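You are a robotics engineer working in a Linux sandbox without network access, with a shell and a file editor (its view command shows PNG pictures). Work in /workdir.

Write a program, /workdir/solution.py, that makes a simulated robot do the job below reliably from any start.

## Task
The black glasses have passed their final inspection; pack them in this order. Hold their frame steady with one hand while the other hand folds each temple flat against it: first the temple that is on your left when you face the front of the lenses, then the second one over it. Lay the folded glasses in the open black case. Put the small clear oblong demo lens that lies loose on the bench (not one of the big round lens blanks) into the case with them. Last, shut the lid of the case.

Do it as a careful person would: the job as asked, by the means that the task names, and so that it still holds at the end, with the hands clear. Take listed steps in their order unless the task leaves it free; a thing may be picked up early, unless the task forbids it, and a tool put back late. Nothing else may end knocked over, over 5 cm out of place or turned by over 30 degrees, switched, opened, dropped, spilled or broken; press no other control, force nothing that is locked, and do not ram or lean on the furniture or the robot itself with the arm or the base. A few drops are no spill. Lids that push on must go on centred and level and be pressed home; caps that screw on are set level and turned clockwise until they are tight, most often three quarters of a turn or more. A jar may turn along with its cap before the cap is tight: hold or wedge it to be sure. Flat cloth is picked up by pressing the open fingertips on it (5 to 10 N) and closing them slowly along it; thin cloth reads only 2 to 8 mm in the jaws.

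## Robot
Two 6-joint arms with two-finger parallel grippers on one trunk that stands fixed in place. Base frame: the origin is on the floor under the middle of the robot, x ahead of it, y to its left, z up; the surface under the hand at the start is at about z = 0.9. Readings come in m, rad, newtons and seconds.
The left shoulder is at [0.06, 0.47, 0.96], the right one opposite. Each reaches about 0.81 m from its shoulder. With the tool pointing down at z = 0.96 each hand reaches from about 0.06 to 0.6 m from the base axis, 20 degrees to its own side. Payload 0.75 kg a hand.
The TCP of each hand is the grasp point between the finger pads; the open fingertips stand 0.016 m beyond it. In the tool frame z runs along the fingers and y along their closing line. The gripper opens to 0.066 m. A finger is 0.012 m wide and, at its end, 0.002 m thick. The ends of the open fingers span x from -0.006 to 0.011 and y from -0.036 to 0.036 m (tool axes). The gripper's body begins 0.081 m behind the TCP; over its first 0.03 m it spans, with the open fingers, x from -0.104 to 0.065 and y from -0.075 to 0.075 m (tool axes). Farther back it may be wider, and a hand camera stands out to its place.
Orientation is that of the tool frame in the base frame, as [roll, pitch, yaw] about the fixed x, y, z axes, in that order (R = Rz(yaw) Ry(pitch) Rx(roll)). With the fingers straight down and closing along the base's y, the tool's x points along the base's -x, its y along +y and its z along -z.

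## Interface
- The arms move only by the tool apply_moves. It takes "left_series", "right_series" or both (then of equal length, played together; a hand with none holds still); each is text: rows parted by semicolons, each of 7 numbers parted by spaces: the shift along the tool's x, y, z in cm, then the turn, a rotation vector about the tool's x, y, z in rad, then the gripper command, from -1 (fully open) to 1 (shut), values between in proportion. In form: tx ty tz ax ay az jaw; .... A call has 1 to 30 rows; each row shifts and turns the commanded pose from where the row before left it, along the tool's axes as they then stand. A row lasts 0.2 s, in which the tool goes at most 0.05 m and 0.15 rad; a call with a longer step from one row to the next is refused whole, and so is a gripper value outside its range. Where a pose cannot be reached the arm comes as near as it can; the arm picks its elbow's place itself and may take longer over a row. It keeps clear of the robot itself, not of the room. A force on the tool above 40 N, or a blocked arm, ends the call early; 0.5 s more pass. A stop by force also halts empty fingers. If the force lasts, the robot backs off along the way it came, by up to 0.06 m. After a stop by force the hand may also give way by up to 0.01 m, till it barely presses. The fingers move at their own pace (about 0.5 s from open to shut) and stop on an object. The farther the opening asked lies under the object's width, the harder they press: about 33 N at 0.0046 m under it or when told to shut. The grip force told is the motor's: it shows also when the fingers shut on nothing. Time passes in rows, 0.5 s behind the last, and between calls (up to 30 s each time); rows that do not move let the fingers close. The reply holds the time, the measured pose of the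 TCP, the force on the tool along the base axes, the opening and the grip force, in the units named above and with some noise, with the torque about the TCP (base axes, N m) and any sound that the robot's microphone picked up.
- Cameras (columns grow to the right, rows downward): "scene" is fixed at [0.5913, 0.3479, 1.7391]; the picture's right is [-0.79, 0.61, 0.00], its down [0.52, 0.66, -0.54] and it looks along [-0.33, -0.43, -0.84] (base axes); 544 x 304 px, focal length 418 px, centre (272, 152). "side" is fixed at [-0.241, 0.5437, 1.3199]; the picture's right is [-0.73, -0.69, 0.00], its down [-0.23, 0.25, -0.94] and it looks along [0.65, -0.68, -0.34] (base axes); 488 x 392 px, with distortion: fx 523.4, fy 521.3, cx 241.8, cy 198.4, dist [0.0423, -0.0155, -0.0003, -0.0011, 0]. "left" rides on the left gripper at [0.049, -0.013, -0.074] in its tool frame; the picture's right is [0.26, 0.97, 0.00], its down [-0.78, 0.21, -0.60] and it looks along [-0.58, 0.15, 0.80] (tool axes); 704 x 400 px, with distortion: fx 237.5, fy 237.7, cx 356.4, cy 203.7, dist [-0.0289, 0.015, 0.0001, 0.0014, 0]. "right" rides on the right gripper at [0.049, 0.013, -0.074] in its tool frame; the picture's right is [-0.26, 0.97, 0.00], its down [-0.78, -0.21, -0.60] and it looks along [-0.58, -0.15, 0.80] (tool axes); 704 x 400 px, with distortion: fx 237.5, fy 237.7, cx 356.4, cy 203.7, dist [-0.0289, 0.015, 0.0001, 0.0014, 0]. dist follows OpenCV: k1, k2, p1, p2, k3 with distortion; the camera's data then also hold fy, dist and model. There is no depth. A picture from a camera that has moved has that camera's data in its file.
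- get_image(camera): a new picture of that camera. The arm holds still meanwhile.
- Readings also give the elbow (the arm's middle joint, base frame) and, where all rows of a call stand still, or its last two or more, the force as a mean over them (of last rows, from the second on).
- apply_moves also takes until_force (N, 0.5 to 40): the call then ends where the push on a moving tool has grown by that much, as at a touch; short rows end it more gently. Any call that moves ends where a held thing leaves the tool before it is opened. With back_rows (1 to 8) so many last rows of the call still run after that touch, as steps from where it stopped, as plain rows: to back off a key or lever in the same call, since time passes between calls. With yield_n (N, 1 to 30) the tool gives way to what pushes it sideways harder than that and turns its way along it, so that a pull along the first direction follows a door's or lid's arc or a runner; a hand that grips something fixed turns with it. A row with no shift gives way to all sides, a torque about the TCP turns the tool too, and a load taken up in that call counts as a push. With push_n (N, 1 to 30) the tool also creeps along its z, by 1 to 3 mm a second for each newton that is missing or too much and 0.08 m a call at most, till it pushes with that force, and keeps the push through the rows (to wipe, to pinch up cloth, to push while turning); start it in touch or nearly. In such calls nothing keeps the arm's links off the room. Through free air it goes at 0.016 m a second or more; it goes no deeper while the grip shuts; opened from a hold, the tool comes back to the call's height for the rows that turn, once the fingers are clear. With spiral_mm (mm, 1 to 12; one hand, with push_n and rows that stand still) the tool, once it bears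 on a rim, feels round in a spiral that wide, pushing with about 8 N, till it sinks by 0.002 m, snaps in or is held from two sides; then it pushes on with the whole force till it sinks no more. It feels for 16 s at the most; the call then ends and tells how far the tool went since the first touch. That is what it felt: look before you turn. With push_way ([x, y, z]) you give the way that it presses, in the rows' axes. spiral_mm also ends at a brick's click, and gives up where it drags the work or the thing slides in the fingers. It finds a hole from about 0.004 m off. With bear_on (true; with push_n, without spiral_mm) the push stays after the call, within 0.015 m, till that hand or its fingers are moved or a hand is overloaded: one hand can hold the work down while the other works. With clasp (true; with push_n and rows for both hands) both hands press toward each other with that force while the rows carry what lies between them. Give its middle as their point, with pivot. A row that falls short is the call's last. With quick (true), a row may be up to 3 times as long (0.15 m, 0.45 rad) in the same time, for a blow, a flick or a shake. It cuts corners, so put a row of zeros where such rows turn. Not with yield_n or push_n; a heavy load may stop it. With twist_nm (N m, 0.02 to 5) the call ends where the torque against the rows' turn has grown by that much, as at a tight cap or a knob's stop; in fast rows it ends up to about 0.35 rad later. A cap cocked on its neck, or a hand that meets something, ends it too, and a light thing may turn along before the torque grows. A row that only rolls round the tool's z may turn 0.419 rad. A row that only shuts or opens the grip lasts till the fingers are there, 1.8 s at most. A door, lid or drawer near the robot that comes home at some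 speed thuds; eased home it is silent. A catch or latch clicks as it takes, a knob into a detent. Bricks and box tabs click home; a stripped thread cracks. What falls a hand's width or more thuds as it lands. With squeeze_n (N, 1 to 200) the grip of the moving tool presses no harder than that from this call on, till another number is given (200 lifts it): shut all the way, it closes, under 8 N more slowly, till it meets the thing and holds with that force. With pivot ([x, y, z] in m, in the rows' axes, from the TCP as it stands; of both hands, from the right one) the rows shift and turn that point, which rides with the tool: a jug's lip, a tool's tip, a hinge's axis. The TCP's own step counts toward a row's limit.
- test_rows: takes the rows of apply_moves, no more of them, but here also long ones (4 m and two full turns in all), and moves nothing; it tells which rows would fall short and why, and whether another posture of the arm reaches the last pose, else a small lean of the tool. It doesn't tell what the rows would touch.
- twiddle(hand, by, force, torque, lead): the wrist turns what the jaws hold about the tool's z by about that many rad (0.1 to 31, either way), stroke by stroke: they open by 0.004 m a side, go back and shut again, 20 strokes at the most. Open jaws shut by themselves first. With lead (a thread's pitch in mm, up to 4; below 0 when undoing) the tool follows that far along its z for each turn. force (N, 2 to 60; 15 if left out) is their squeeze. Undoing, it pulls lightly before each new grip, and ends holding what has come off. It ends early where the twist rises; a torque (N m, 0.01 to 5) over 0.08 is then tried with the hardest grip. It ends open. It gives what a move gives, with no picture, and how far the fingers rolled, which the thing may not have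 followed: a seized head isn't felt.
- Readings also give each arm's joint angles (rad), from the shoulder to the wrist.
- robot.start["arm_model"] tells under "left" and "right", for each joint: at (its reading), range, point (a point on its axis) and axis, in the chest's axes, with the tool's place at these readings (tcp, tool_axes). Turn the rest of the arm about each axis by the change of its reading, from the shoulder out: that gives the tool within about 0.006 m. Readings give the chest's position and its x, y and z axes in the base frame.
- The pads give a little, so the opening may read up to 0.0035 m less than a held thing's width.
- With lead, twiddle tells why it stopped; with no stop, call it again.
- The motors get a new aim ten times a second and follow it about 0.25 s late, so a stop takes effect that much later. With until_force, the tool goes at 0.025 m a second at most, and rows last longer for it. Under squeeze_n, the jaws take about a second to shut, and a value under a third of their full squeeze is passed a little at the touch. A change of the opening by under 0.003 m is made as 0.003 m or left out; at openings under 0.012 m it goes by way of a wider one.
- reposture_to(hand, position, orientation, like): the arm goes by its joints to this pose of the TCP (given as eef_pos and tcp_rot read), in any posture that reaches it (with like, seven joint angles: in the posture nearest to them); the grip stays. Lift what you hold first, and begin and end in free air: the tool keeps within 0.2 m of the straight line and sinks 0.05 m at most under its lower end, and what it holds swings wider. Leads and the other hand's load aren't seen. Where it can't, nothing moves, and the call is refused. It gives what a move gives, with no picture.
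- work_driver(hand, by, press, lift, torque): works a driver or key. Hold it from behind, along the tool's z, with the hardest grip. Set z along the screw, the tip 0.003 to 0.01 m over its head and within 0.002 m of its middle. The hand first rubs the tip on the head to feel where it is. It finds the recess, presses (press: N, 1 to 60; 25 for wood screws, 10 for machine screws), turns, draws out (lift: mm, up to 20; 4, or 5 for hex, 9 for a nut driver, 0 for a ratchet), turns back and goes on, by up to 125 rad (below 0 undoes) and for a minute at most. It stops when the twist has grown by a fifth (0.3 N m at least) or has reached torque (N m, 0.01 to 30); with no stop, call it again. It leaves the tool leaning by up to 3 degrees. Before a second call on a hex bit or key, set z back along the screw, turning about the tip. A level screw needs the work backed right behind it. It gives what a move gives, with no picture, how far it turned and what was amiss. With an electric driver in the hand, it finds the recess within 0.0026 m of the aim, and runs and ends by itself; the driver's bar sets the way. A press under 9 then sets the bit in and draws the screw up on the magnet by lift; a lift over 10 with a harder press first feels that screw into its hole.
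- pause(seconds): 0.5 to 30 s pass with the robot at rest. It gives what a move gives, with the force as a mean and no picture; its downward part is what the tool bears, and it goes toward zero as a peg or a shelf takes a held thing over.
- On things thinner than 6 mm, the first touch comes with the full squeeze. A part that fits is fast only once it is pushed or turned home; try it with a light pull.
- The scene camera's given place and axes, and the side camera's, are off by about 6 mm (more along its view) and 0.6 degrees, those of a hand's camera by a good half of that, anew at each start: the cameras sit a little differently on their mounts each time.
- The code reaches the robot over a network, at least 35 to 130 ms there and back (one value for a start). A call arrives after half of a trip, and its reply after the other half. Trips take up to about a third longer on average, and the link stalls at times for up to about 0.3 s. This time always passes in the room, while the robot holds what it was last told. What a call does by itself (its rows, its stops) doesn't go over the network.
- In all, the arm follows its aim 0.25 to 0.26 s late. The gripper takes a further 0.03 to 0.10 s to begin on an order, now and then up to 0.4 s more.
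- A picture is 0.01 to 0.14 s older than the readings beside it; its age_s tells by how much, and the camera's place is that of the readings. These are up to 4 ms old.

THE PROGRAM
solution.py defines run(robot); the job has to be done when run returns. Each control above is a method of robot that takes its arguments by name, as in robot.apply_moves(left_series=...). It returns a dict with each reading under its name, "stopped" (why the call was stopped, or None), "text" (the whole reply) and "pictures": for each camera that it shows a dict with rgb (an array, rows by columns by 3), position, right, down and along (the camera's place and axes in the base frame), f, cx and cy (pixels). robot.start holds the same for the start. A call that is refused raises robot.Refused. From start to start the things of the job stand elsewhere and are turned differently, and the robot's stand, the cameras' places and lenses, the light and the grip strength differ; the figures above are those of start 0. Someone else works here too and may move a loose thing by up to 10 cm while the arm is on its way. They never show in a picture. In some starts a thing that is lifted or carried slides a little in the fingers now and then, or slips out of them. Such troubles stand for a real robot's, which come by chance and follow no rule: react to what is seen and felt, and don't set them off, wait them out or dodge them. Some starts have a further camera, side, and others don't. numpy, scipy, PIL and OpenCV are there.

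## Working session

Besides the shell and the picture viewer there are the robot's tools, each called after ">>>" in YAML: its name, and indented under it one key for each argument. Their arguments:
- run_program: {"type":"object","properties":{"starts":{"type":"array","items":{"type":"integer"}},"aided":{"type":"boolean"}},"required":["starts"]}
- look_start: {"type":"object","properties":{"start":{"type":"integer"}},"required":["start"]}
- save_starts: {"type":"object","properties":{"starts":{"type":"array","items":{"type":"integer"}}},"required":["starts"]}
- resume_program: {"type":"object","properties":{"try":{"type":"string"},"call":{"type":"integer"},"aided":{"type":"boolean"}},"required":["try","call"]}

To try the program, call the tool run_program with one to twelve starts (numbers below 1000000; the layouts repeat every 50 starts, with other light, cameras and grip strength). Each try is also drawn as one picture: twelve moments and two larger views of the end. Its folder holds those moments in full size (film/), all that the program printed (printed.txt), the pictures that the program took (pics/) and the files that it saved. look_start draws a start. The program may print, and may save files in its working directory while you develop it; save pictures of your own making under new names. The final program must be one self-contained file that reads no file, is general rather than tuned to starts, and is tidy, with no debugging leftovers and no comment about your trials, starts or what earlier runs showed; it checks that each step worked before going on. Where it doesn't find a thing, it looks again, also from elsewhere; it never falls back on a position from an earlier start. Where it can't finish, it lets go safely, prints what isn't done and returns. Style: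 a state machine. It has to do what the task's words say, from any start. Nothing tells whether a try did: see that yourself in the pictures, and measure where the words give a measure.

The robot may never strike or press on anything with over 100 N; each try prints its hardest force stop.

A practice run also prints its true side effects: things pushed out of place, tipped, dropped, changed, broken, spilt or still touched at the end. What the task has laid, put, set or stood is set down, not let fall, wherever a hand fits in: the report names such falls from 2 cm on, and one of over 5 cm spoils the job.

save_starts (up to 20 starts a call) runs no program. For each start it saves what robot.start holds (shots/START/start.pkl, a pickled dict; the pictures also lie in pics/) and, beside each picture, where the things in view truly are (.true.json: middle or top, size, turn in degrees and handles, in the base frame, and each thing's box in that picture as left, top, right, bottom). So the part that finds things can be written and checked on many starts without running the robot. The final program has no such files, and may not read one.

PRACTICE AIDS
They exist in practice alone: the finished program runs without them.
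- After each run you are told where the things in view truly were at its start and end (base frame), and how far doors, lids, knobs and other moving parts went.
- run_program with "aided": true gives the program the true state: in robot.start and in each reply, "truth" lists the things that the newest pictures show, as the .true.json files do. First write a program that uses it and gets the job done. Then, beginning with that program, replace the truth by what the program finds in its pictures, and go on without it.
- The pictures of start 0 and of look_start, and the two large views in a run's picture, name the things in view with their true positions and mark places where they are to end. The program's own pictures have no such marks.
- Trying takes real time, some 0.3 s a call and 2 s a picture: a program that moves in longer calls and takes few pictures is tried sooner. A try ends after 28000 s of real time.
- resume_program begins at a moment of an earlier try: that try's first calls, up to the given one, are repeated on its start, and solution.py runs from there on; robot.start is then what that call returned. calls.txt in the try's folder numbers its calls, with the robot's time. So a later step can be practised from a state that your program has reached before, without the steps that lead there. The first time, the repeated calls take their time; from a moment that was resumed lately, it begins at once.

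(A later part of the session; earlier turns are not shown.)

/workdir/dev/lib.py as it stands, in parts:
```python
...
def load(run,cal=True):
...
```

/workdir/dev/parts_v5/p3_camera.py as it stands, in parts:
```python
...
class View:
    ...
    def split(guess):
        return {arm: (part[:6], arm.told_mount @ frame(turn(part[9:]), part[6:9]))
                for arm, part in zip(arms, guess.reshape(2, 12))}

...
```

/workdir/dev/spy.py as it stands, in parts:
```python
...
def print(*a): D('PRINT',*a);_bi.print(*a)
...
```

```bash
cd /workdir/dev; cat parts/p5_things*
```

```text
# ---------------------------------------------------------------- the things, and fitting them to pictures

class Thing:
    """A known shape with a pose and hinge angles. In the pictures, its cue is lower than around it."""

    PEAKS = 1  # how many times the usual number of likely places a search tries

    def __init__(self, pose, angles=()):
        self.pose, self.angles = pose, np.array(angles, float)
        self.support, self.probes = 0.0, 0

    @property
    def merit(self):
        return (self.support - 0.2) * self.probes

    @property
    def seen(self):
        return self.support > self.CONVINCING and self.probes > 30

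    @property
    def glimpsed(self):
        return self.support > 0.6 * self.CONVINCING and self.probes > 30

    @property
    def ready(self):
        """Whether it can go into the case as it is."""
        return True

    def points(self):
        return carry(self.pose, self.shape())

    def middle(self):
        return self.points().mean(0)

    def off(self, other):
        """How far this outline lies from another one."""
        return np.percentile(cKDTree(other.points()).query(self.points())[0], 90)

    def shapes(self, any_way=False):
        """The ways that it is likely to lie on the bench, or else all that it can."""
        return [self.lying(np.eye(3), BENCH)]

    def perches(self):
        """The ways that it can lie once it has fallen into or onto the case."""
        return [self.lying(rx(tilt), BENCH + rise) for tilt, rise in itertools.product(self.TILTS, self.RISES)]

    def wires(self):
        """The points that show as lines."""
        return self.points()

    @classmethod
    def lines(cls, view):
        """How much each pixel looks like a line of this thing."""
        cue = cv2.GaussianBlur(cls.cue(view).astype(np.float32), (0, 0), 0.7)
        dip = cv2.morphologyEx(cue, cv2.MORPH_BLACKHAT, np.ones((cls.LINE, cls.LINE), np.uint8))
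        return cls.strength(dip, cue + dip)

    @classmethod
    def strength(cls, step, around):
        """From 0 to 1: how clear an edge a step in the cue makes; less will do in the shade."""
        return np.minimum(step / np.minimum(cls.CONTRAST, 0.3 * np.abs(around) + 5), 1)

    def changed(self, by):
        """A copy that is shifted, turned about its middle and bent at its hinges."""
        pose = frame(turn(by[3:6]) @ self.pose[:3, :3], self.pose[:3, 3] + by[:3])
        return type(self)(pose, self.angles + by[6:])

    def placed(self, pose):
        return type(self)(pose, self.angles)

    def bent(self, angles):
        return type(self)(self.pose, angles)

    def lying(self, axes, level):
        """A copy with these axes that rests on a surface, over the origin."""
        lowest = (self.shape() @ axes[2]).min() - self.SKIN
        return self.placed(frame(axes, [0, 0, level - lowest]))

    def wire_edges(self, view, pixels, strands, girth):
        """Both edges of thin parts: point numbers, outward normals, half widths in pixels."""
        index = np.concatenate(strands)
        along = unit(np.vstack([np.gradient(pixels[strand], axis=0) for strand in strands]))
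        normal = along[:, ::-1] * [1, -1]
        across = normal @ view.pose[:3, :2].T @ self.pose[:3, :3]
        half = norm(across * girth, axis=1) * view.focal[0] / np.maximum(view.depth(self.points()[index]), 0.02)
        return np.tile(index, 2), np.vstack([normal, -normal]), np.tile(half, 2)

    def feel(self, view, shifts):
        """For the shape's edges in view: how well the picture shows an edge at each sideways shift."""
        points = self.points()
        pixels = view.project(points)
        index, normal, half = self.edges(view, pixels)
        seen = view.sees(points[index])
        index, normal, half = index[seen], normal[seen], half[seen, None]

        def profile(offset):
            at = pixels[index, None] + normal[:, None] * (shifts + offset)[..., None]
            return sample(view.layer(self.cue), at)

        inner = np.where(half > 0, np.maximum(half - 1.3, 0), -1.3)
        around = profile(half + 1.3)
        step = np.maximum(np.nan_to_num(around - profile(inner)), 0)
        crest = (step / (ndimage.maximum_filter1d(step, 9, axis=1) + 1e-6)) ** 4
        return index, normal, self.strength(step, np.nan_to_num(around)) ** 2 * crest

    def settle(self, views, spread, tries):
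        """The best of several fits, begun from poses scattered within the spread."""
        scatter = np.random.default_rng(0).normal(size=(tries, len(spread))) * np.sign(np.arange(tries))[:, None]
        return best(self.changed(by * spread).fit(views, spread, 10) for by in scatter)

    def turned(self, angle):
        """Of a held thing: a copy that has turned about the fingers' closing line."""
        return self.placed(frame(ry(angle)) @ self.pose)

    def slid(self, view, spread):
        """Of a held thing: the best fit, however it may have turned in the fingers."""
        return best(self.turned(angle).fit([view], spread, 20) for angle in self.SLIDES)

    def weighed(self, views):
        """The best of this fit and of those that it could be mistaken for."""
        return self

    def judge(self, views):
        """Count the edges that are in view, and the share that the pictures bear out beyond chance."""
        edges = np.vstack([self.feel(view, np.arange(-8, 8.1, 0.5))[2] for view in views])
        inside, on, outside = (edges[:, first:first + 7].max(1).sum() for first in (2, 13, 24))
        self.support, self.probes = (on - min(inside, outside)) / (len(edges) + 5), len(edges)
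        return self

    def fit(self, views, spread, reach=14):
        """The thing moved, within a spread for each freedom, until its edges lie on those pictured."""
        spread = np.array(spread, float)
        by = np.zeros(len(spread))
        for span in (reach, max(reach / 2, 5), 4):
            shifts = np.arange(-span, span + 0.1, 0.5)
            now = self.changed(by)
            nudged = np.array([self.changed(by + nudge).points() for nudge in np.diag(spread * 0.01)])
            slopes, edges = [], []
            for view in views:
                index, normal, edge = now.feel(view, shifts)
                moved = view.project(nudged[:, index]) - view.project(now.points()[index])
                slopes.append((moved * normal).sum(2).T / 0.01)
                edges.append(edge)
            slopes, edges = np.vstack(slopes), np.vstack(edges)
            step = np.zeros(len(spread))
            for blur in np.geomspace(span / 2, span / 6, 14):
                pull = edges * np.exp(-0.5 * ((shifts - (slopes @ step)[:, None]) / blur) ** 2)
                total = pull.sum(1) + 1e-9
                weighted = slopes.T * (total / (total + 0.6) / (1.5 + 0.5 * blur ** 2))
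                step = np.linalg.solve(weighted @ slopes + np.eye(len(spread)),
                                       weighted @ (pull @ shifts / total) - by / spread)
            by = by + step * spread
        return self.changed(by).judge(views)


def mirrored(points):
    return points * [-1, 1, 1]


class Glasses(Thing):
    """x runs along the front, y toward the temples' ends, z away from the brow line."""

    NAME, CONTRAST, LINE, CONVINCING, SKIN = "glasses", 40, 17, 0.42, 0.002
    RESTING = [0.006, 0.006, 0.003, 0.02, 0.02, 0.08, 0.01, 0.01]
    PACKED = [0.005, 0.005, 0.003, 0.06, 0.06, 0.08, 0.003, 0.003]
    HELD = [0.0004, 0.001, 0.0004, 0.015, 0.005, 0.015, 0.02, 0.02]  # these four in the tool's axes
    SLID = [0.004, 0.001, 0.005, 0.015, 0.08, 0.015, 0.01, 0.01]
    SHIFTED = [0.003, 0.001, 0.003, 0.015, 0.005, 0.015, 0.01, 0.01]
    SIGHTED = [0.005, 0.005, 0.005, 0.02, 0.08, 0.02, 0.02, 0.02]
    FIRM, SLIDES, DOUBT = (HELD, SHIFTED), rad(np.arange(-64, 65, 8)), 1.8  # the holding hand sees it edge-on
    TILTS, RISES = rad([0, 30, -30, 60, -60, 90, -90, 180]), (0.004, 0.02)
    AS_FOUND, FOLDED = [0, 0], rad([89, 85])  # the second temple comes to rest on the first
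    RIM = curve([[9.7, -10.6], [12.2, 1.4], [15.8, 12.4], [25.4, 17.0], [39.4, 16.7], [55.5, 15.5],
                 [62.7, 6.9], [65.4, -5.8], [64.0, -14.2], [49.6, -16.5], [35.2, -15.9], [18.5, -15.6]], 32, True)
    RIM = np.column_stack([RIM[:, 0], 1.642 * RIM[:, 0] ** 2 + 0.0135 * RIM[:, 1] - 0.0066, RIM[:, 1]])
    BRIDGE = np.array([[x, -0.0065, -0.0122] for x in (-0.004, 0, 0.004)])
    TEMPLE = curve([[70.0, 5.9, -12.4], [71.4, 30.4, -12.9], [72.4, 54.5, -13.5], [72.3, 81.1, -14.2],
                    [70.0, 103.5, -13.8], [68.0, 115.3, -9.9], [65.3, 130.1, -2.4], [62.7, 143.1, 5.2]], 24)
    HINGE = np.array([0.067, 0.0055, -0.013])
    STRANDS = np.split(np.arange(115), [32, 64, 67, 91])
    LINKS = np.concatenate([strand[:-1] for strand in STRANDS])
    GIRTH = np.array([[2.45, 2.4, 2.45]] * 64 + [[5.5, 2.4, 5.5]] * 3
                     + 2 * [[2.4, 2.4, height] for height in (5.2, 4.0, 3.5) for _ in range(8)]) / 1000

    @staticmethod
    def cue(view):
        return 2.0 * view.rgb[..., 1] - view.rgb[..., 0]

    @property
    def ready(self):
        return self.folded(0) and self.folded(1)

    def folded(self, temple):
        return self.angles[temple] > self.FOLDED[temple] - rad(5)

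    def swung(self, temple, angle):
        return self.bent(np.where(np.arange(2) == temple, angle, self.angles))

    def darkness(self, view):
        """For each point: how clearly its wire stands out from both sides; NaN where that is not in view."""
        points = self.points()
        pixels = view.project(points)
        index, normal, half = self.edges(view, pixels)

        def mean(offsets):
            return sample(view.layer(self.cue), pixels[index, None] + normal[:, None] * offsets[..., None]).mean(1)

        inside, beside = mean(half[:, None] * np.linspace(-0.6, 0.6, 5)), mean(1.3 * half[:, None] + [2, 3, 4])
        sides = np.where(view.sees(points[index]), self.strength(np.maximum(beside - inside, 0), beside), np.nan)
        least = np.full(len(points), np.nan)
        np.fmin.at(least, index, sides)
        return least

    def temple_shown(self, view, temple):
        """The angle of a temple that a view bears out best; 0 where it does not show the temple."""
        shifts, strand = np.arange(-4, 4.1, 0.5), self.STRANDS[3 + temple]

        def gain(angle):
            swung = self.swung(temple, angle)
            index, _, edges = swung.feel(view, shifts)
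            sharp = (edges * np.exp(-0.5 * (shifts / 2.5) ** 2)).max(1)[np.isin(index, strand)]
            return (sharp - 0.3).sum() / 2 + np.nansum(swung.darkness(view)[strand] - 0.3)

        angle = max(np.arange(0, self.FOLDED[temple] + 0.005, rad(0.5)), key=gain)
        return angle if gain(angle) > 2.5 else 0.0

    def shape(self):
        first, second = (carry(about(rz(angle), self.HINGE), self.TEMPLE) for angle in self.angles)
        return np.vstack([mirrored(self.RIM), self.RIM, self.BRIDGE, mirrored(first), second])

    def edges(self, view, pixels):
        """The edges of the wires, where they do not run into one another."""
        index, normal, half = self.wire_edges(view, pixels, self.STRANDS, self.GIRTH)
        beside = pixels[index] + normal * (half[:, None] + 2)
        first, run = pixels[self.LINKS], pixels[self.LINKS + 1] - pixels[self.LINKS]
        along = np.clip(((beside[:, None] - first) * run).sum(2) / ((run ** 2).sum(1) + 1e-9), 0, 1)
        free = (norm(beside[:, None] - first - along[..., None] * run, axis=2) > half[self.LINKS] + 0.5).all(1)
        return index[free], normal[free], half[free]


class Lens(Thing):
    """The demo lens; only its pale edge shows. x runs along it."""

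    NAME, CONTRAST, LINE, CONVINCING, SKIN = "demo lens", 12, 7, 0.37, 0.0025
    RESTING = [0.005, 0.005, 0.002, 0.015, 0.015, 0.15]
    PACKED = [0.006, 0.006, 0.005, 0.3, 0.3, 0.2]
    FIRM = [[0.0002, 0.0002, 0.0002, 0.01, 0.01, 0.01]]
    SLID = [0.006, 0.002, 0.003, 0.1, 0.3, 0.2]
    SLIDES, DOUBT, PEAKS = [0.0], 1.15, 4
    TILTS, RISES = rad([0, 25]), (0.004, 0.014, 0.024, 0.034)
    AS_FOUND = []
    HALF = [[25.3, 0, 0], [24.3, 9.1, 0], [13.6, 15.3, 0], [0, 15.7, 0], [-13.6, 15.3, 0], [-24.3, 9.1, 0]]
    EDGE = curve(HALF + [[-x, -y, z] for x, y, z in HALF], 40, True)

    @staticmethod
    def cue(view):
        return view.rgb[..., 0] - 2.0 * view.rgb[..., 2]

    def shape(self):
        return self.EDGE

    def edges(self, view, pixels):
        return self.wire_edges(view, pixels, [np.arange(len(self.EDGE))], 0.0007)


class Case(Thing):
    """Two shells. x runs along them, y toward the hinge; the origin is halfway up the lower one."""

    NAME, CONTRAST, LINE, CONVINCING, SKIN = "case", 30, 17, 0.4, 0.0
    RESTING = [0.006, 0.006, 0.003, 0.015, 0.015, 0.08, 0.04]
    HALF = [[24.4, -34.5], [45.7, -35.7], [64.4, -32.4], [79.5, -23.5], [85, -11.1], [85.5, 1], [83.7, 12.9],
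            [75, 24], [59.4, 30.9], [40.4, 33.8]]
    RIM = curve([[0, -32.6]] + HALF + [[0, 34.6]] + [[-x, y] for x, y in HALF[::-1]], 56, True)
    FLAP = (RIM[:, 1] > 0) & (np.abs(RIM[:, 0]) < 0.042)  # the lining covers the rim at the hinge
    HINGE = np.array([0, 0.038, 0.015])
    FLOOR, OPEN = -0.012, rad(138)
    AS_FOUND = [OPEN]
    PUSHED = [0.01, 0.01, 0.0005, 0.005, 0.005, 0.12, 0.06]
    # Rings of each shell: height from the rim, and the share of the rim's length and width.
    BASE = [(0, 1, 1), (-0.005, 1.01, 1.03), (-0.016, 1.005, 0.99), (-0.026, 0.945, 0.9), (-0.03, 0.85, 0.6)]
    LID = [(0, 1, 1.01), (0.0065, 1, 1.01), (0.014, 0.96, 0.94), (0.017, 0.82, 0.66), (0.0185, 0.5, 0.3)]
    cue = staticmethod(green)

    def shell(self, rings):
        return np.vstack([np.column_stack([self.RIM * [x, y], np.full(len(self.RIM), self.HINGE[2] + z)])
                          for z, x, y in rings])

    def shape(self):
        return np.vstack([self.shell(self.BASE), carry(about(rx(-self.angles[0]), self.HINGE), self.shell(self.LID))])

    def shapes(self, any_way=False):
        tipped = self.bent([self.OPEN]).lying(rx(self.OPEN - np.pi), BENCH)
        angles = np.linspace(0, self.OPEN, 7) if any_way else self.angles
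        return [self.bent([angle]).lying(np.eye(3), BENCH) for angle in angles] + [tipped]

    def weighed(self, views):
        """The lower shell looks alike from both ends, and by itself it looks like a shut case."""
        ways = [Case(self.pose @ frame(rz(spin)), [angle]).judge(views)
                for spin, angle in itertools.product((0, np.pi), np.linspace(0, self.OPEN, 47))]
        ways.sort(key=lambda way: -way.merit)
        return best([self] + [way.fit(views, self.RESTING, 8) for way in ways[:5]])

    @property
    def tipped(self):
        return self.pose[2, 2] < np.cos(rad(15))

    def standing(self, angle, shift=0.0):
        """The case rolled onto its bottom and shifted along its y, with the lid at an angle."""
        heel = np.array([0, 0.028, self.FLOOR])
        stood = self.bent([0.0]).lying(rz(heading(self.pose)), self.points()[:, 2].min()).pose
        by = carry(self.pose, heel) - carry(stood, heel - [0, shift, 0])
        return Case(shifted(stood, by * [1, 1, 0]), [angle])

    def lid_frames(self, goal, count):
        """The frames of the lid on its way to where it is on another case."""
        return [between(self.pose, goal.pose, share) @ about(rx(-angle), self.HINGE) for share, angle in
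                zip(np.linspace(0, 1, count), np.linspace(self.angles[0], goal.angles[0], count))]

    def holds(self, thing):
        """Whether a thing lies within the lower shell, low enough for the lid to shut."""
        inside = carry(inverse(self.pose), thing.points())
        rim = self.RIM.astype(np.float32)
        out = max(-cv2.pointPolygonTest(rim, (x, y), True) for x, y, _ in inside)
        return out < 0.004 and inside[:, 2].max() < self.HINGE[2] + 0.017

    def wires(self):
        return self.points().reshape(2, -1, 3)[:, :len(self.RIM)].reshape(-1, 3)

    def edges(self, view, pixels):
        """The outline of the two shells, and the inner edge of each rim that the camera looks into."""
        points = self.points()
        shells = np.split(np.arange(len(points)), 2)
        rims = [shell[:len(self.RIM)] for shell in shells]
        shells = [shell[view.depth(points[shell]) > 0.02] for shell in shells]
        found = [(np.zeros(0, int), np.zeros((0, 2)), np.zeros(0))]
        if min(map(len, shells)) < 60:
            return found[0]
        hulls = [shell[cv2.convexHull(pixels[shell].astype(np.float32), returnPoints=False)[:, 0]] for shell in shells]
        for own, other, rim, shell in zip(hulls, hulls[::-1], rims, shells):
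            def outward(loop):
                normal = unit(np.roll(pixels[loop], -1, 0) - np.roll(pixels[loop], 1, 0))[:, ::-1] * [1, -1]
                return normal * np.sign((normal * (pixels[loop] - pixels[loop].mean(0))).sum())

            def beyond(loop):
                cover = pixels[other].astype(np.float32)
                return np.array([-cv2.pointPolygonTest(cover, tuple(p), True) for p in pixels[loop]])

            shown = beyond(own) > 0
            found.append((own[shown], outward(own)[shown], np.zeros(shown.sum())))
            middle = points[rim].mean(0)
            if unit(middle - points[shell].mean(0)) @ unit(view.pose[:3, 3] - middle) > 0.35:
                half = 0.0012 * view.focal[0] / np.maximum(view.depth(points[rim]), 0.02)
                shown = (beyond(rim) > 2) & ~self.FLAP
                found.append((rim[shown], -outward(rim)[shown], half[shown]))
        return [np.concatenate(column) for column in zip(*found)]


def best(things):
    return max(things, key=lambda thing: thing.merit)


def search(shapes, views, middle, reach, count=5, spread=None, others=()):
    """The best fit of these shapes, which stand over the origin, within reach of a place and off other things."""
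    cell, rung = 0.003, 0.004
    xs, ys = (np.arange(at - far, at + far, cell) for at, far in zip(middle, np.broadcast_to(reach, 2)))
    rim = int(0.17 / cell)
    slices, peaks = {}, []

    def evidence(height):
        if height not in slices:
            plan = floor_plan(xs[0] + cell * np.arange(-rim, len(xs) + rim),
                              ys[0] + cell * np.arange(-rim, len(ys) + rim), height * rung)
            seen = np.array([np.where(view.depth(plan) > 0.02,
                                      sample(view.layer(shapes[0].lines), view.project(plan)), np.nan)
                             for view in views])
            mean = (np.nansum(seen, 0) / (np.isfinite(seen).sum(0) + 1)).astype(np.float32)
            slices[height] = cv2.GaussianBlur(mean, (0, 0), 0.7) - cv2.GaussianBlur(mean, (0, 0), 3)
        return slices[height]

    yaws = np.arange(72) * np.pi / 36
    taken = ground_gap(floor_plan(xs, ys, BENCH), others) < 0.01
    for shape in shapes:
        score = np.zeros((len(yaws), len(xs), len(ys)), np.float32)
        for layer, yaw in zip(score, yaws):
            cells = np.round(shape.wires() @ rz(yaw).T / [cell, cell, rung]).astype(int) + [rim, rim, 0]
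            for i, j, height in cells:
                layer += evidence(height)[i:i + len(xs), j:j + len(ys)]
        score -= 1000 * taken
        tops = np.argwhere(score == ndimage.maximum_filter(score, 7, mode=("wrap", "nearest", "nearest")))
        for k, i, j in tops[np.argsort(-score[tuple(tops.T)])[:count * shape.PEAKS]]:
            peaks.append(shape.placed(frame(rz(yaws[k]), [xs[i], ys[j], 0]) @ shape.pose))

    def rank(fit):
        thing, height = fit
        resting = np.exp(-((thing.pose[2, 3] - height) / 0.018) ** 2)
        return (thing.support * resting - thing.CONVINCING) * np.sqrt(thing.probes) if thing.probes > 30 else -np.inf

    fits = [(thing.fit(views, spread or thing.RESTING, 8), thing.pose[2, 3]) for thing in peaks]
    return max(fits, key=rank)[0].weighed(views)
```

```bash
cd /workdir/dev; cat tr.sh sum.sh spy.py x_drop.py; ls ../ ; ls ../tries 2>/dev/null | tail -12
```

```text
#!/bin/bash
# tr.sh run from to [width]
awk -v a=${2:-0} -v b=${3:-9999} '$1>=a && $1<=b' /workdir/runs/$1/trace.txt | sed -E 's/ +/ /g; s/\[ /[/g; s/ \]/]/g; s/\.0 / /g; s/\. / /g; s/ang \[\] //' | cut -c1-${4:-170}
#!/bin/bash
# sum.sh RUNPREFIX : end state of each try from the truth in its trace
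cd /workdir/runs; for r in $1*; do python3 - $r <<'P'
import sys,pickle,numpy as np
r=sys.argv[1];L=pickle.load(open(r+'/log.pkl','rb'));T=L['log'][-1][4];S={t['name']:t for t in L['start'].get('truth',[])}
c=np.array(T['glasses case']['centre']);d=lambda n:np.linalg.norm(np.array(T[n]['centre'])[:2]-c[:2])*1e3
print(r,'calls',len(L['log']),'gl %.0f lens %.0f'%(d('glasses'),d('demo lens')),'temples',T['left temple']['now'],T['right temple']['now'],'lid',T['black case lid']['now'],'case moved %.0f turned %.0f'%(np.linalg.norm(c-S['glasses case']['centre'])*1e3,(T['glasses case']['yaw']-S['glasses case']['yaw']+180)%360-180))
P
done


# ======== dev harness
import pickle as _pk, traceback as _tb, time as _time, builtins as _bi
np.set_printoptions(precision=4,suppress=True,linewidth=200)
NAMES=('glasses','left temple','right temple','demo lens','glasses case','black case lid')
class Spy:
    def __init__(s,robot):
        s._r=robot;s.start=robot.start;s.Refused=robot.Refused;s.n=0;s.truth={};s.log=[];s.t=0;s._see(robot.start)
    def _see(s,r):
        for t in r.get('truth',[]): s.truth[t['name']]=t
        s.t=r.get('time_s',s.t);s.last=r
    def __getattr__(s,name):
        f=getattr(s._r,name)
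        def call(**k):
            r=f(**k);s.n+=1;s._see(r)
            if 'heard' in r.get('text','') : D(r['text'][r['text'].find('heard'):][:80].split('\n')[0])
            if r.get('stopped'): D('STOPPED',r['stopped'])
            s.log.append((s.n,name,k,{a:b for a,b in r.items() if a not in('pictures','truth')},{n:t for n,t in s.truth.items() if n in NAMES}))
            return r
        return call
SPY=None;VIEWS=[];TRACE=[];EXTRA={};FITS=[]
def D(*a): TRACE.append('%4d %4.0f '%(SPY.n,SPY.t)+' '.join(map(str,a)))
def print(*a): D('PRINT',*a);_bi.print(*a)
def tell(t):
    return '%s %s rot %s ang %s sup %.2f/%d'%(type(t).__name__,(t.pose[:3,3]*1e3).round(1),np.degrees(Rotation.from_matrix(t.pose[:3,:3]).as_euler('xyz')).round(1),np.degrees(t.angles).round(1),t.support,t.probes)
def tru():
    T=SPY.truth;o=[]
    for n in NAMES:
        if n in T: o.append('%s %s'%(n[0],T[n]['now']) if 'temple' in n or 'lid' in n else '%s %s y%s t%s'%(n[-4:],(np.array(T[n]['centre'])*1e3).round().astype(int),T[n]['yaw'],T[n]['tilt']))
    return ' '.join(o)
_vi=View.__init__
def _vinit(s,picture,arm,other):
    _vi(s,picture,arm,other)
    if SPY: s.n=SPY.n;VIEWS.append(dict(n=SPY.n,side=arm.side,read=arm.read,width=arm.width,oread=other.read,owidth=other.width,pic={k:v for k,v in picture.items() if k!='rgb'},truth=SPY.log[-1][4] if SPY.log else {}))
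View.__init__=_vinit
def _after(cls,name,fn):
    f=getattr(cls,name)
    def g(*a,**k):
        r=f(*a,**k);fn(r,*a,**k);return r
    setattr(cls,name,g)
def _keep(tag,t,views): FITS.append((SPY.n,tag,type(t).__name__,t.pose,t.angles,[v.n for v in views],t.support,t.probes))
def _track(r,s,kind,views): D('  track',tell(r),'newest %.2f/%d'%(lambda t:(t.support,t.probes))(r.placed(r.pose).judge(views[-1:])));_keep('track',r,views)
_after(Hands,'track',_track)
def _load(r,s,arm,v):
    t=s.plan.held[arm];t=t.placed(t.pose).judge([v.from_frame(v.tool)]);_keep('load',t,[v]);T=SPY.truth.get(t.NAME)
    D('  load',tell(t),'w %.4f'%arm.width,'' if not T else 'err %s tilt %s/%.0f'%(((s.plan.in_hand(arm).pose[:3,3]-T['centre'])*1e3).round(),T['tilt'],np.degrees(np.arccos(s.plan.in_hand(arm).pose[2,2]))))
_after(Hands,'refit_load',_load)
_after(Hands,'temple_angle',lambda r,s,h,t:D('  temple',tell(s.plan.held[h]),'|',tru()))
_after(Hands,'measure_lid',lambda r,s,**k:D('  lid',tell(s.plan.things[Case])))
_after(Hands,'survey',lambda r,s:[D('  found',tell(t)) for t in list(s.plan.things.values())+list(s.plan.missing.values())]+[D('  edge',s.plan.room.edge)])
_after(Hands,'found',lambda r,s,t:D('  found',tell(t)))
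_after(Hands,'check_packed',lambda r,s,a:[D('  packed',tell(s.plan.packed[k])[:-11],'%.2f'%s.plan.things[k].support) for k in s.plan.packed])
_after(Hands,'grasp',lambda r,s,arm,g:D('  grasp',arm.side,'%.4f'%arm.width))
_lose=Hands.lose
def _l(s,t,why): D('  lose',tell(t),why);_lose(s,t,why)
Hands.lose=_l
def _snap(job):
    h=job.hands;r,job.robot,job.body.robot=job.robot,None,None
    try: _pk.dump(_Dump(job),open('state_%d.pkl'%SPY.n,'wb'))
    finally: job.robot=job.body.robot=r
class _P(_pk.Pickler):
    def reducer_override(s,o):
        if isinstance(o,type) and globals().get(o.__name__) is o: return str,('@'+o.__name__,)
        return NotImplemented
def _Dump(job):
    h=job.hands;p=h.plan;side=lambda a:a.side;th=lambda t:(type(t).__name__,t.pose,t.angles)
    d=dict(arms=[dict(a.__dict__) for a in job.body.arms],truth=SPY.truth,n=SPY.n)
    if p: d.update(shade={a.side:v for a,v in p.room.shade.items()},room={k:v for k,v in p.room.__dict__.items() if k in('height','edge','carved','margin')},things=[th(t) for t in p.things.values()],held={a.side:th(t) for a,t in p.held.items()},packed=[k.__name__ for k in p.packed],
        grips={a.side:tuple(g) for a,g in p.grips.items()},exits={a.side:e for a,e in h.exits.items()},missing=[th(t) for t in p.missing.values()],errand=job.errand and (job.errand[0].side,job.errand[1] and tuple(job.errand[1]),job.errand[2] and th(job.errand[2])))
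    return d
def _G(g): return Grip(*g[:4],g[4] if isinstance(g[4],tuple) else (g[4]-.0035,g[4]+.0035))
def restore(d,robot):
    job=Job.__new__(Job);job.station=None;job.robot=robot;b=job.body=Body.__new__(Body);b.robot=robot;b.clicked=False
    b.left,b.right=b.arms=Arm.__new__(Arm),Arm.__new__(Arm)
    for a,x in zip(b.arms,d['arms']): a.__dict__.update(x)
    A=dict(left=b.left,right=b.right);th=lambda t:globals()[t[0]](t[1],t[2]);h=job.hands=Hands(b);h.lifted={Glasses,Lens}
    room=Room.__new__(Room);room.plan=floor_plan(Room.XS,Room.YS,BENCH);room.margin=.012;room.carved=d['room']['height'];room.shade={A[a]:v for a,v in d.get('shade',{}).items()};room.__dict__.update(d['room']);room.leave_out([])
    p=h.plan=Planner(b,room);p.things={type(t):t for t in map(th,d['things'])};p.held={A[a]:th(t) for a,t in d['held'].items()};[p.note_packed(p.things[globals()[k]]) for k in d['packed'] if Case in p.things]
    p.grips={A[a]:_G(g) for a,g in d['grips'].items()};h.exits={A[a]:e for a,e in d['exits'].items()};p.missing={type(t):t for t in map(th,d['missing'])}
    e=d['errand'];job.errand=Errand(A[e[0]],e[1] and _G(e[1]),e[2] and th(e[2])) if e else Errand(b.left,None,None)
    return job
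for _s in State:
    if _s is not State.DONE:
        def _w(name=_s.name,f=getattr(Job,_s.name.lower())):
            def g(job):
                if SPY: D(name,'cpu %.0f'%_time.process_time(),'|',tru());_snap(job)
                return f(job)
            return g
        setattr(Job,_s.name.lower(),_w())
RESUME=None
def run(robot):
    global SPY
    SPY=Spy(robot);t=_time.time()
    try:
        if RESUME:
            d=_pk.load(open('/workdir/runs/%s/state_%d.pkl'%RESUME,'rb'));job=restore(d,SPY);SPY.n=d['n'];SPY.truth.update(d['truth']);Job.survey=lambda j:State.RECOVER
        else: job=Job(SPY)
        job.run()
    except Exception: D(_tb.format_exc());raise
    finally:
        st={k:v for k,v in robot.start.items() if k!='pictures'};st['pictures']={c:{k:v for k,v in p.items() if k!='rgb'} for c,p in robot.start.get('pictures',{}).items()}
        _pk.dump(dict(start=st,views=VIEWS,log=SPY.log,extra=EXTRA,fits=FITS),open('log.pkl','wb'))
        D('END real %.0f s, cpu %.0f s'%(_time.time()-t,_time.process_time()),'|',tru());open('trace.txt','w').write('\n'.join(TRACE)+'\n')

def _lt(r,s,goals):
    if r: g,(a,sh)=r;D('  lidgrip goal %.0f shift %.3f phi %.0f cant %.0f'%(np.degrees(a),sh,np.degrees(np.arctan2(g.pose[2,2],g.pose[1,2])),np.degrees(np.arcsin(g.pose[0,2]))))
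_after(Planner,'lid_turn',_lt)
_after(Planner,'errand',lambda e,s,t:D('  errand',e.arm.side,'lean %.0f'%np.degrees(np.arccos(-e.grip.pose[2,2])),tell(e.spot) if e.spot else ''))
_after(Hands,'sight_load',lambda o,s,h,t:D('  sight off',((carry(o,s.plan.in_hand(h).pose[:3,3])-s.plan.in_hand(h).pose[:3,3])*1e3).round(),np.degrees(turn_of(o)).round(),np.degrees(s.plan.held[h].angles).round(1)))
DROP=dict(kind=Lens,state='STOW_LENS',n=None,done=False)
_follow=Body.follow
def _f(s,paths,free=True,rest=1):
    job=DROP.get('job')
    if job and not DROP['done'] and DROP.get('now')==DROP['state']:
        for arm,path in paths.items():
            if type(job.plan.held.get(arm)) is DROP['kind']:
                if DROP['n'] is None: DROP['rng']=np.random.default_rng(int(abs(job.plan.things[Case].pose[0,3])*1e7));DROP['n']=int(DROP['rng'].integers(2,14))
                case=job.plan.things[Case].middle()
                for k,j in enumerate(path):
                    P=arm.forward(j)
                    if norm((P[:3,3]-case)[:2])<.12: DROP['n']-=1
                    if DROP['n']<=0:
                        DROP['done']=True;_follow(s,{arm:path[:k+1]},False,0)
                        s.jaws(arm,arm.width+.014);s.jaws(arm,0.0);D('INJECT at',(arm.pose[:3,3]*1e3).round(),tru())
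                        raise Setback('injected drop')
    _follow(s,paths,free,rest)
Body.follow=_f
for _n in ('stow_lens','stow_glasses','fold_first','recover'):
    def _w(f=getattr(Job,_n),n=_n):
        def g(job): DROP['job']=job;DROP['now']=n.upper();return f(job)
        return g
    setattr(Job,_n,_w())
__pycache__
dev
pics
runs
shots
solution.py
start0
```

```bash
cd /workdir/runs; ls -d 035*; cd ../dev; r=$(cd ../runs; ls -d 035*111*); ./tr.sh $r 60 400 200 | head -60
```

```text
035_start100
035_start102
035_start104
035_start106
035_start109
035_start111
035_start113
035_start115
035_start117
035_start120
 60 92 grasp left 0.0070
 62 93 load Glasses [37.8 -4.2 18.3] rot [180 0 -5.] ang [-0.3 -0.8] sup 0.25/54 w 0.0070 err [0 -0 -4.] tilt 4/3
 62 93 FOLD_FIRST cpu 27 | sses [396 -8 949] y-101 t4 l 0 r 0.2 lens [532 -277 902] y-110 t0 case [507 307 915] y-8 t0 b 138.0
 64 98 load Glasses [37.8 -4.2 18.3] rot [180 0 -5.] ang [-0.3 -0.8] sup -0.02/54 w 0.0070 err [1 4 1.] tilt 37/38
 66 103 sight off [-6 -0 -2.] [0 -1 1.] [0 -0.8]
 72 112 temple Glasses [37.8 -4.2 18.3] rot [180 0 -5.] ang [80.5 -0.8] sup 0.00/0 | sses [418 57 957] y155 t37 l 78.6 r 0.1 lens [532 -277 902] y-110 t0 case [507 307 915] y-8 t0 b 138.0
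 74 114 temple Glasses [37.8 -4.2 18.3] rot [180 0 -5.] ang [88.5 -0.8] sup 0.00/0 | sses [418 57 957] y155 t37 l 87.5 r 0.1 lens [532 -277 902] y-110 t0 case [507 307 915] y-8 t0 b 138.0
 76 117 temple Glasses [37.8 -4.2 18.3] rot [180 0 -5.] ang [89 -0.8] sup 0.00/0 | sses [418 57 957] y155 t37 l 89 r 0.1 lens [532 -277 902] y-110 t0 case [507 307 915] y-8 t0 b 138.0
 76 117 FOLD_SECOND cpu 31 | sses [418 57 957] y155 t37 l 89 r 0.1 lens [532 -277 902] y-110 t0 case [507 307 915] y-8 t0 b 138.0
 77 117 load Glasses [37.8 -4.2 18.3] rot [180 0 -5.] ang [89 -0.8] sup 0.05/50 w 0.0070 err [1 4 1.] tilt 37/38
 81 135 sight off [-6 -1 -2.] [1 -1 1.] [89 0.]
 85 143 temple Glasses [37.8 -4.2 18.3] rot [180 0 -5.] ang [89 76.] sup 0.00/0 | sses [419 57 959] y156 t37 l 89 r 75.3 lens [532 -277 902] y-110 t0 case [507 307 915] y-8 t0 b 138.0
 87 145 temple Glasses [37.8 -4.2 18.3] rot [180 0 -5.] ang [89 84.] sup 0.00/0 | sses [419 57 959] y156 t38 l 89 r 83.8 lens [532 -277 902] y-110 t0 case [507 307 915] y-8 t0 b 138.0
 89 146 temple Glasses [37.8 -4.2 18.3] rot [180 0 -5.] ang [89 85.] sup 0.00/0 | sses [420 58 959] y156 t37 l 89 r 85.2 lens [532 -277 902] y-110 t0 case [507 307 915] y-8 t0 b 138.0
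 91 149 temple Glasses [37.8 -4.2 18.3] rot [180 0 -5.] ang [89 85.] sup 0.00/0 | sses [420 58 959] y156 t37 l 89 r 85.2 lens [532 -277 902] y-110 t0 case [507 307 915] y-8 t0 b 138.0
 91 149 STOW_GLASSES cpu 35 | sses [420 58 959] y156 t37 l 89 r 85.2 lens [532 -277 902] y-110 t0 case [507 307 915] y-8 t0 b 138.0
 97 167 track Case [503.7 308.7 911.] rot [-0.8 0 -7.3] ang [138.1] sup 0.63/263 newest 0.70/135
 97 167 load Glasses [37.8 -4.2 18.3] rot [180 0 -5.] ang [89 85.] sup 0.03/48 w 0.0046 err [-3 3 11.] tilt 12/12
 99 171 load Glasses [37.8 -4.2 18.3] rot [180 0 -5.] ang [89 85.] sup 0.06/48 w 0.0046 err [1 3 10.] tilt 4/1
 99 171 track Case [503.2 308.4 913.2] rot [-0.4 0.7 -6.6] ang [138.4] sup 0.80/70 newest 0.80/70
 101 173 load Glasses [37.8 -4.2 18.3] rot [180 0 -5.] ang [89 85.] sup 0.06/48 w 0.0046 err [1 3 10.] tilt 5/1
 101 173 track Case [503.4 308.1 913.6] rot [0.1 1.5 -6.2] ang [138.6] sup 0.80/111 newest 0.72/41
 110 185 PRINT STOW_GLASSES: a move was cut short: None
 110 185 RECOVER cpu 36 | sses [506 315 921] y175 t0 l 89 r 85.2 lens [532 -277 902] y-110 t0 case [508 306 915] y-8 t0 b 138.0
 110 185 TAKE_GLASSES cpu 36 | sses [506 315 921] y175 t0 l 89 r 85.2 lens [532 -277 902] y-110 t0 case [508 306 915] y-8 t0 b 138.0
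 110 185 PRINT TAKE_GLASSES: there is no clear way to take the glasses
 110 185 LOOK_AGAIN cpu 37 | sses [506 315 921] y175 t0 l 89 r 85.2 lens [532 -277 902] y-110 t0 case [508 306 915] y-8 t0 b 138.0
 130 217 RECOVER cpu 37 | sses [507 315 921] y175 t0 l 89 r 85.2 lens [532 -277 902] y-110 t0 case [508 307 915] y-7 t0 b 138.0
 130 217 TAKE_GLASSES cpu 37 | sses [507 315 921] y175 t0 l 89 r 85.2 lens [532 -277 902] y-110 t0 case [508 307 915] y-7 t0 b 138.0
 130 217 PRINT TAKE_GLASSES: there is no clear way to take the glasses
 130 217 LOOK_AGAIN cpu 38 | sses [507 315 921] y175 t0 l 89 r 85.2 lens [532 -277 902] y-110 t0 case [508 307 915] y-7 t0 b 138.0
 150 249 RECOVER cpu 38 | sses [507 315 921] y175 t0 l 89 r 85.2 lens [532 -277 902] y-110 t0 case [508 307 915] y-7 t0 b 138.0
 150 249 TAKE_GLASSES cpu 38 | sses [507 315 921] y175 t0 l 89 r 85.2 lens [532 -277 902] y-110 t0 case [508 307 915] y-7 t0 b 138.0
 150 249 PRINT TAKE_GLASSES: there is no clear way to take the glasses
 150 249 LOOK_AGAIN cpu 39 | sses [507 315 921] y175 t0 l 89 r 85.2 lens [532 -277 902] y-110 t0 case [508 307 915] y-7 t0 b 138.0
 170 282 RECOVER cpu 40 | sses [507 315 921] y175 t0 l 89 r 85.2 lens [532 -277 902] y-110 t0 case [508 307 915] y-7 t0 b 138.0
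 170 282 TAKE_GLASSES cpu 40 | sses [507 315 921] y175 t0 l 89 r 85.2 lens [532 -277 902] y-110 t0 case [508 307 915] y-7 t0 b 138.0
 170 282 PRINT TAKE_GLASSES: there is no clear way to take the glasses
 170 282 LOOK_AGAIN cpu 40 | sses [507 315 921] y175 t0 l 89 r 85.2 lens [532 -277 902] y-110 t0 case [508 307 915] y-7 t0 b 138.0
 190 315 RECOVER cpu 41 | sses [507 315 921] y175 t0 l 89 r 85.2 lens [532 -277 902] y-110 t0 case [508 307 915] y-7 t0 b 138.0
 190 315 TAKE_GLASSES cpu 41 | sses [507 315 921] y175 t0 l 89 r 85.2 lens [532 -277 902] y-110 t0 case [508 307 915] y-7 t0 b 138.0
 190 315 PRINT TAKE_GLASSES: there is no clear way to take the glasses
 190 315 LOOK_AGAIN cpu 41 | sses [507 315 921] y175 t0 l 89 r 85.2 lens [532 -277 902] y-110 t0 case [508 307 915] y-7 t0 b 138.0
 210 347 RECOVER cpu 42 | sses [507 315 921] y175 t0 l 89 r 85.2 lens [532 -277 902] y-110 t0 case [508 307 915] y-7 t0 b 138.0
 210 347 TAKE_GLASSES cpu 42 | sses [507 315 921] y175 t0 l 89 r 85.2 lens [532 -277 902] y-110 t0 case [508 307 915] y-7 t0 b 138.0
 210 347 PRINT TAKE_GLASSES: there is no clear way to take the glasses
 210 347 FINISH cpu 43 | sses [507 315 921] y175 t0 l 89 r 85.2 lens [532 -277 902] y-110 t0 case [508 307 915] y-7 t0 b 138.0
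 211 352 PRINT Not done: folding and packing the glasses, packing the demo lens, shutting the lid.
 211 352 END real 399 s, cpu 43 s | sses [507 315 921] y175 t0 l 89 r 85.2 lens [532 -277 902] y-110 t0 case [508 307 915] y-7 t0 b 138.0
```

```bash
cd /workdir/dev; cat > t_y.py <<'E'
import pickle,sys,numpy as np
np.set_printoptions(precision=3,suppress=True,linewidth=200)
L=pickle.load(open('/workdir/runs/%s/log.pkl'%sys.argv[1],'rb'))
side=sys.argv[4] if len(sys.argv)>4 else 'left'
for n,name,k,r,T in L['log']:
    if int(sys.argv[2])<=n<=int(sys.argv[3]):
        print(n,name,len(k.get(side+'_series','').split(';')),r.get('time_s'),r.get(side+'_eef_pos'),r.get(side+'_joint angles'),r.get(side+'_force'),r.get(side+'_gripper_width'),r.get('stopped'))
        if n==int(sys.argv[3]): print(k);print(r['text'])
E
python3 t_y.py 035_start111 100 110
```

```text
100 apply_moves 4 172.8 [0.5461, 0.3111, 0.9806] [0.321, 0.548, 0.0, 1.04, -0.014, 1.532, 0.129] [5.2, -0.9, 6.6] 0.0046 None
101 get_image 1 None None None None None None
102 apply_moves 6 175.0 [0.548, 0.3095, 0.9534] [0.323, 0.571, 0.0, 1.089, -0.016, 1.468, 0.133] [5.9, -2.1, 11.9] 0.0046 None
103 apply_moves 2 175.9 [0.5485, 0.3103, 0.9525] [0.323, 0.572, 0.0, 1.091, -0.021, 1.464, 0.133] [9.2, -1.6, 17.9] 0.0049 None
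104 apply_moves 2 176.9 [0.5486, 0.3115, 0.9518] [0.321, 0.569, 0.0, 1.1, -0.021, 1.456, 0.133] [-3.9, 1.8, 16.7] 0.0049 None
105 apply_moves 2 177.9 [0.5486, 0.3115, 0.9518] [0.321, 0.569, 0.0, 1.098, -0.021, 1.457, 0.134] [-15.3, 5.1, 9.4] 0.0049 None
106 apply_moves 2 178.9 [0.5488, 0.3113, 0.9517] [0.321, 0.576, 0.0, 1.086, -0.019, 1.47, 0.136] [-8.2, 4.2, 14.8] 0.0049 None
107 apply_moves 2 179.9 [0.549, 0.3112, 0.9515] [0.321, 0.572, 0.0, 1.094, -0.019, 1.461, 0.136] [17.5, -3.3, 29.4] 0.0049 None
108 apply_moves 5 181.5 [0.549, 0.311, 0.9514] [0.321, 0.56, 0.0, 1.114, -0.017, 1.438, 0.136] [6.1, 0.2, 29.6] 0.0049 None
109 apply_moves 2 183.3 [0.549, 0.311, 0.9525] [0.321, 0.559, 0.0, 1.114, -0.017, 1.438, 0.136] [3.6, -2.2, 2.1] 0.0178 None
110 apply_moves 4 184.6 [0.5417, 0.3115, 0.9447] [0.326, 0.55, 0.0, 1.154, -0.021, 1.428, 0.141] [-0.9, 0.1, -9.1] 0.0178 None
{'left_series': '-0.28278 0.07153 -2.77633 0.00412 -0.02241 -0.00308 0.45455;0.03063 0.00748 -0.91954 -0.00182 0.00826 -0.00041 0.45455;0.01213 0.18784 -0.92035 -0.01076 0.00696 -0.00029 0.45455;0.00000 0.00000 0.00000 0.00000 0.00000 0.00000 0.45455'}
time_s: 184.6
left_eef_pos: [0.5417, 0.3115, 0.9447]
left_tcp_rot: [3.122, 0.014, 2.955]
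left_force: [-0.9, 0.1, -9.1]
left_wrist_torque: [-0.25, -0.4, -0.03]
left_gripper_width: 0.0178
left_grasp_force: 0.1
left_joint angles: [0.326, 0.55, 0.0, 1.154, -0.021, 1.428, 0.141]
left_elbow: [0.2569, 0.4032, 1.1852]
right_eef_pos: [0.2402, -0.3659, 1.0903]
right_tcp_rot: [-3.138, -0.002, 3.124]
right_force: [2.2, 1.7, 0.0]
right_wrist_torque: [0.02, -0.12, 0.04]
right_gripper_width: 0.0661
right_grasp_force: 0.1
right_joint angles: [0.525, -0.49, 0.0, 1.937, -0.002, 1.698, 0.541]
right_elbow: [-0.0172, -0.5149, 1.2532]
left joints allow a turn about the tool's z of: [3.142, -2.793]
chest position: [-0.0001, 0.0, 0.9601]
chest axes: [[1.0, 0.0, 0.0], [0.0, 1.0, 0.0], [0.0, 0.0, 1.0]]
```

```bash
cd /workdir/dev; cat t_calls.py; python3 t_calls.py 035_start111 left 98 113 glasses; python3 t_y.py 035_start111 108 109 | head -4 | cut -c1-600; python3 t_y.py 035_start111 111 114 | head -5 | cut -c1-900
```

```text
from lib import *
run,side,a,z=sys.argv[1],sys.argv[2],int(sys.argv[3]),int(sys.argv[4])
L=pickle.load(open(f'/workdir/runs/{run}/log.pkl','rb'))
st=sorted(glob.glob(f'/workdir/runs/{run}/state_*.pkl'),key=lambda f:int(f.split('_')[-1][:-4]))[-1];d=pickle.load(open(st,'rb'))
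arm=Arm.__new__(Arm);arm.__dict__.update(d['arms'][side=='right'])
for n,name,k,r,T in L['log']:
    if a<=n<=z and name!='get_image':
        arm.take_readings(r);P=arm.pose;t=T.get(sys.argv[5] if sys.argv[5:] else 'demo lens',{})
        print(n,'rows',k.get(side+'_series','').count(';')+1,'tips',(carry(P,TIPS)*1e3).round(1),'z',P[:3,2].round(2),'y',P[:3,1].round(2),'F',r[side+'_force'],'w %.4f g %.0f'%(arm.width,r[side+'_grasp_force']),'elb %.2f'%arm.joints[2],(np.array(t['centre'])*1e3).round(),t['yaw'],t['tilt'])
98 rows 15 tips [ 538.8  316.6 1008.3] z [ 0.   -0.02 -1.  ] y [ 0.22  0.98 -0.01] F [-0.2, 1.3, 3.7] w 0.0046 g 33 elb 0.89 [503. 317. 996.] 174.0 4
100 rows 4 tips [538.8 316.4 961.7] z [-0.01 -0.   -1.  ] y [ 0.2   0.98 -0.01] F [5.2, -0.9, 6.6] w 0.0046 g 33 elb 1.04 [503. 317. 950.] 175.0 5
102 rows 6 tips [540.4 315.  934.5] z [-0.02 -0.   -1.  ] y [ 0.2   0.98 -0.  ] F [5.9, -2.1, 11.9] w 0.0046 g 33 elb 1.09 [505. 315. 923.] 175.0 4
103 rows 2 tips [540.9 315.9 933.6] z [-0.02  0.   -1.  ] y [0.2  0.98 0.  ] F [9.2, -1.6, 17.9] w 0.0049 g 33 elb 1.09 [505. 315. 922.] 175.0 2
104 rows 2 tips [541.1 317.  932.9] z [-0.01  0.   -1.  ] y [ 0.2   0.98 -0.  ] F [-3.9, 1.8, 16.7] w 0.0049 g 33 elb 1.11 [506. 316. 921.] 175.0 0
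105 rows 2 tips [541.1 317.1 932.9] z [-0.01  0.   -1.  ] y [0.2  0.98 0.  ] F [-15.3, 5.1, 9.4] w 0.0049 g 33 elb 1.10 [506. 316. 921.] 175.0 0
106 rows 2 tips [541.1 316.8 932.9] z [-0.02  0.   -1.  ] y [ 0.19  0.98 -0.  ] F [-8.2, 4.2, 14.8] w 0.0049 g 34 elb 1.09 [506. 315. 921.] 175.0 0
107 rows 2 tips [541.4 316.7 932.6] z [-0.02  0.   -1.  ] y [ 0.19  0.98 -0.  ] F [17.5, -3.3, 29.4] w 0.0049 g 33 elb 1.10 [506. 315. 921.] 175.0 0
108 rows 5 tips [541.7 316.4 932.4] z [-0. -0. -1.] y [ 0.19  0.98 -0.  ] F [6.1, 0.2, 29.6] w 0.0049 g 32 elb 1.12 [506. 315. 921.] 175.0 0
109 rows 2 tips [541.7 316.4 933.5] z [-0. -0. -1.] y [ 0.19  0.98 -0.  ] F [3.6, -2.2, 2.1] w 0.0178 g 0 elb 1.12 [506. 315. 921.] 175.0 0
110 rows 4 tips [534.  317.  925.9] z [-0.02  0.01 -1.  ] y [0.19 0.98 0.  ] F [-0.9, 0.1, -9.1] w 0.0178 g 0 elb 1.16 [506. 315. 921.] 175.0 0
111 rows 9 tips [ 471.2  367.5 1096.9] z [ 0.23  0.   -0.97] y [0.69 0.71 0.16] F [14.9, -5.2, 5.8] w 0.0661 g 0 elb 1.31 [507. 315. 921.] 175.0 0
113 rows 7 tips [ 412.6  369.6 1062.7] z [ 0.58  0.01 -0.81] y [0.57 0.71 0.41] F [10.4, -4.9, 6.3] w 0.0661 g 0 elb 2.00 [507. 315. 921.] 175.0 0
108 apply_moves 5 181.5 [0.549, 0.311, 0.9514] [0.321, 0.56, 0.0, 1.114, -0.017, 1.438, 0.136] [6.1, 0.2, 29.6] 0.0049 None
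109 apply_moves 2 183.3 [0.549, 0.311, 0.9525] [0.321, 0.559, 0.0, 1.114, -0.017, 1.438, 0.136] [3.6, -2.2, 2.1] 0.0178 None
{'left_series': '0.00000 0.00000 0.00000 0.00000 0.00000 0.00000 0.45455;0.00000 0.00000 0.00000 0.00000 0.00000 0.00000 0.45455', 'squeeze_n': 200}
time_s: 183.3
111 apply_moves 9 187.7 [0.4736, 0.362, 1.1172] [0.295, 0.077, 0.0, 1.307, -0.087, 1.504, -0.483] [14.9, -5.2, 5.8] 0.0661 None
112 get_image 1 None None None None None None
113 apply_moves 7 189.7 [0.4082, 0.3625, 1.0832] [0.442, -0.356, 0.0, 1.995, -0.332, 0.922, -0.216] [10.4, -4.9, 6.3] 0.0661 None
114 get_image 1 None None None None None None
{'camera': 'left'}
```

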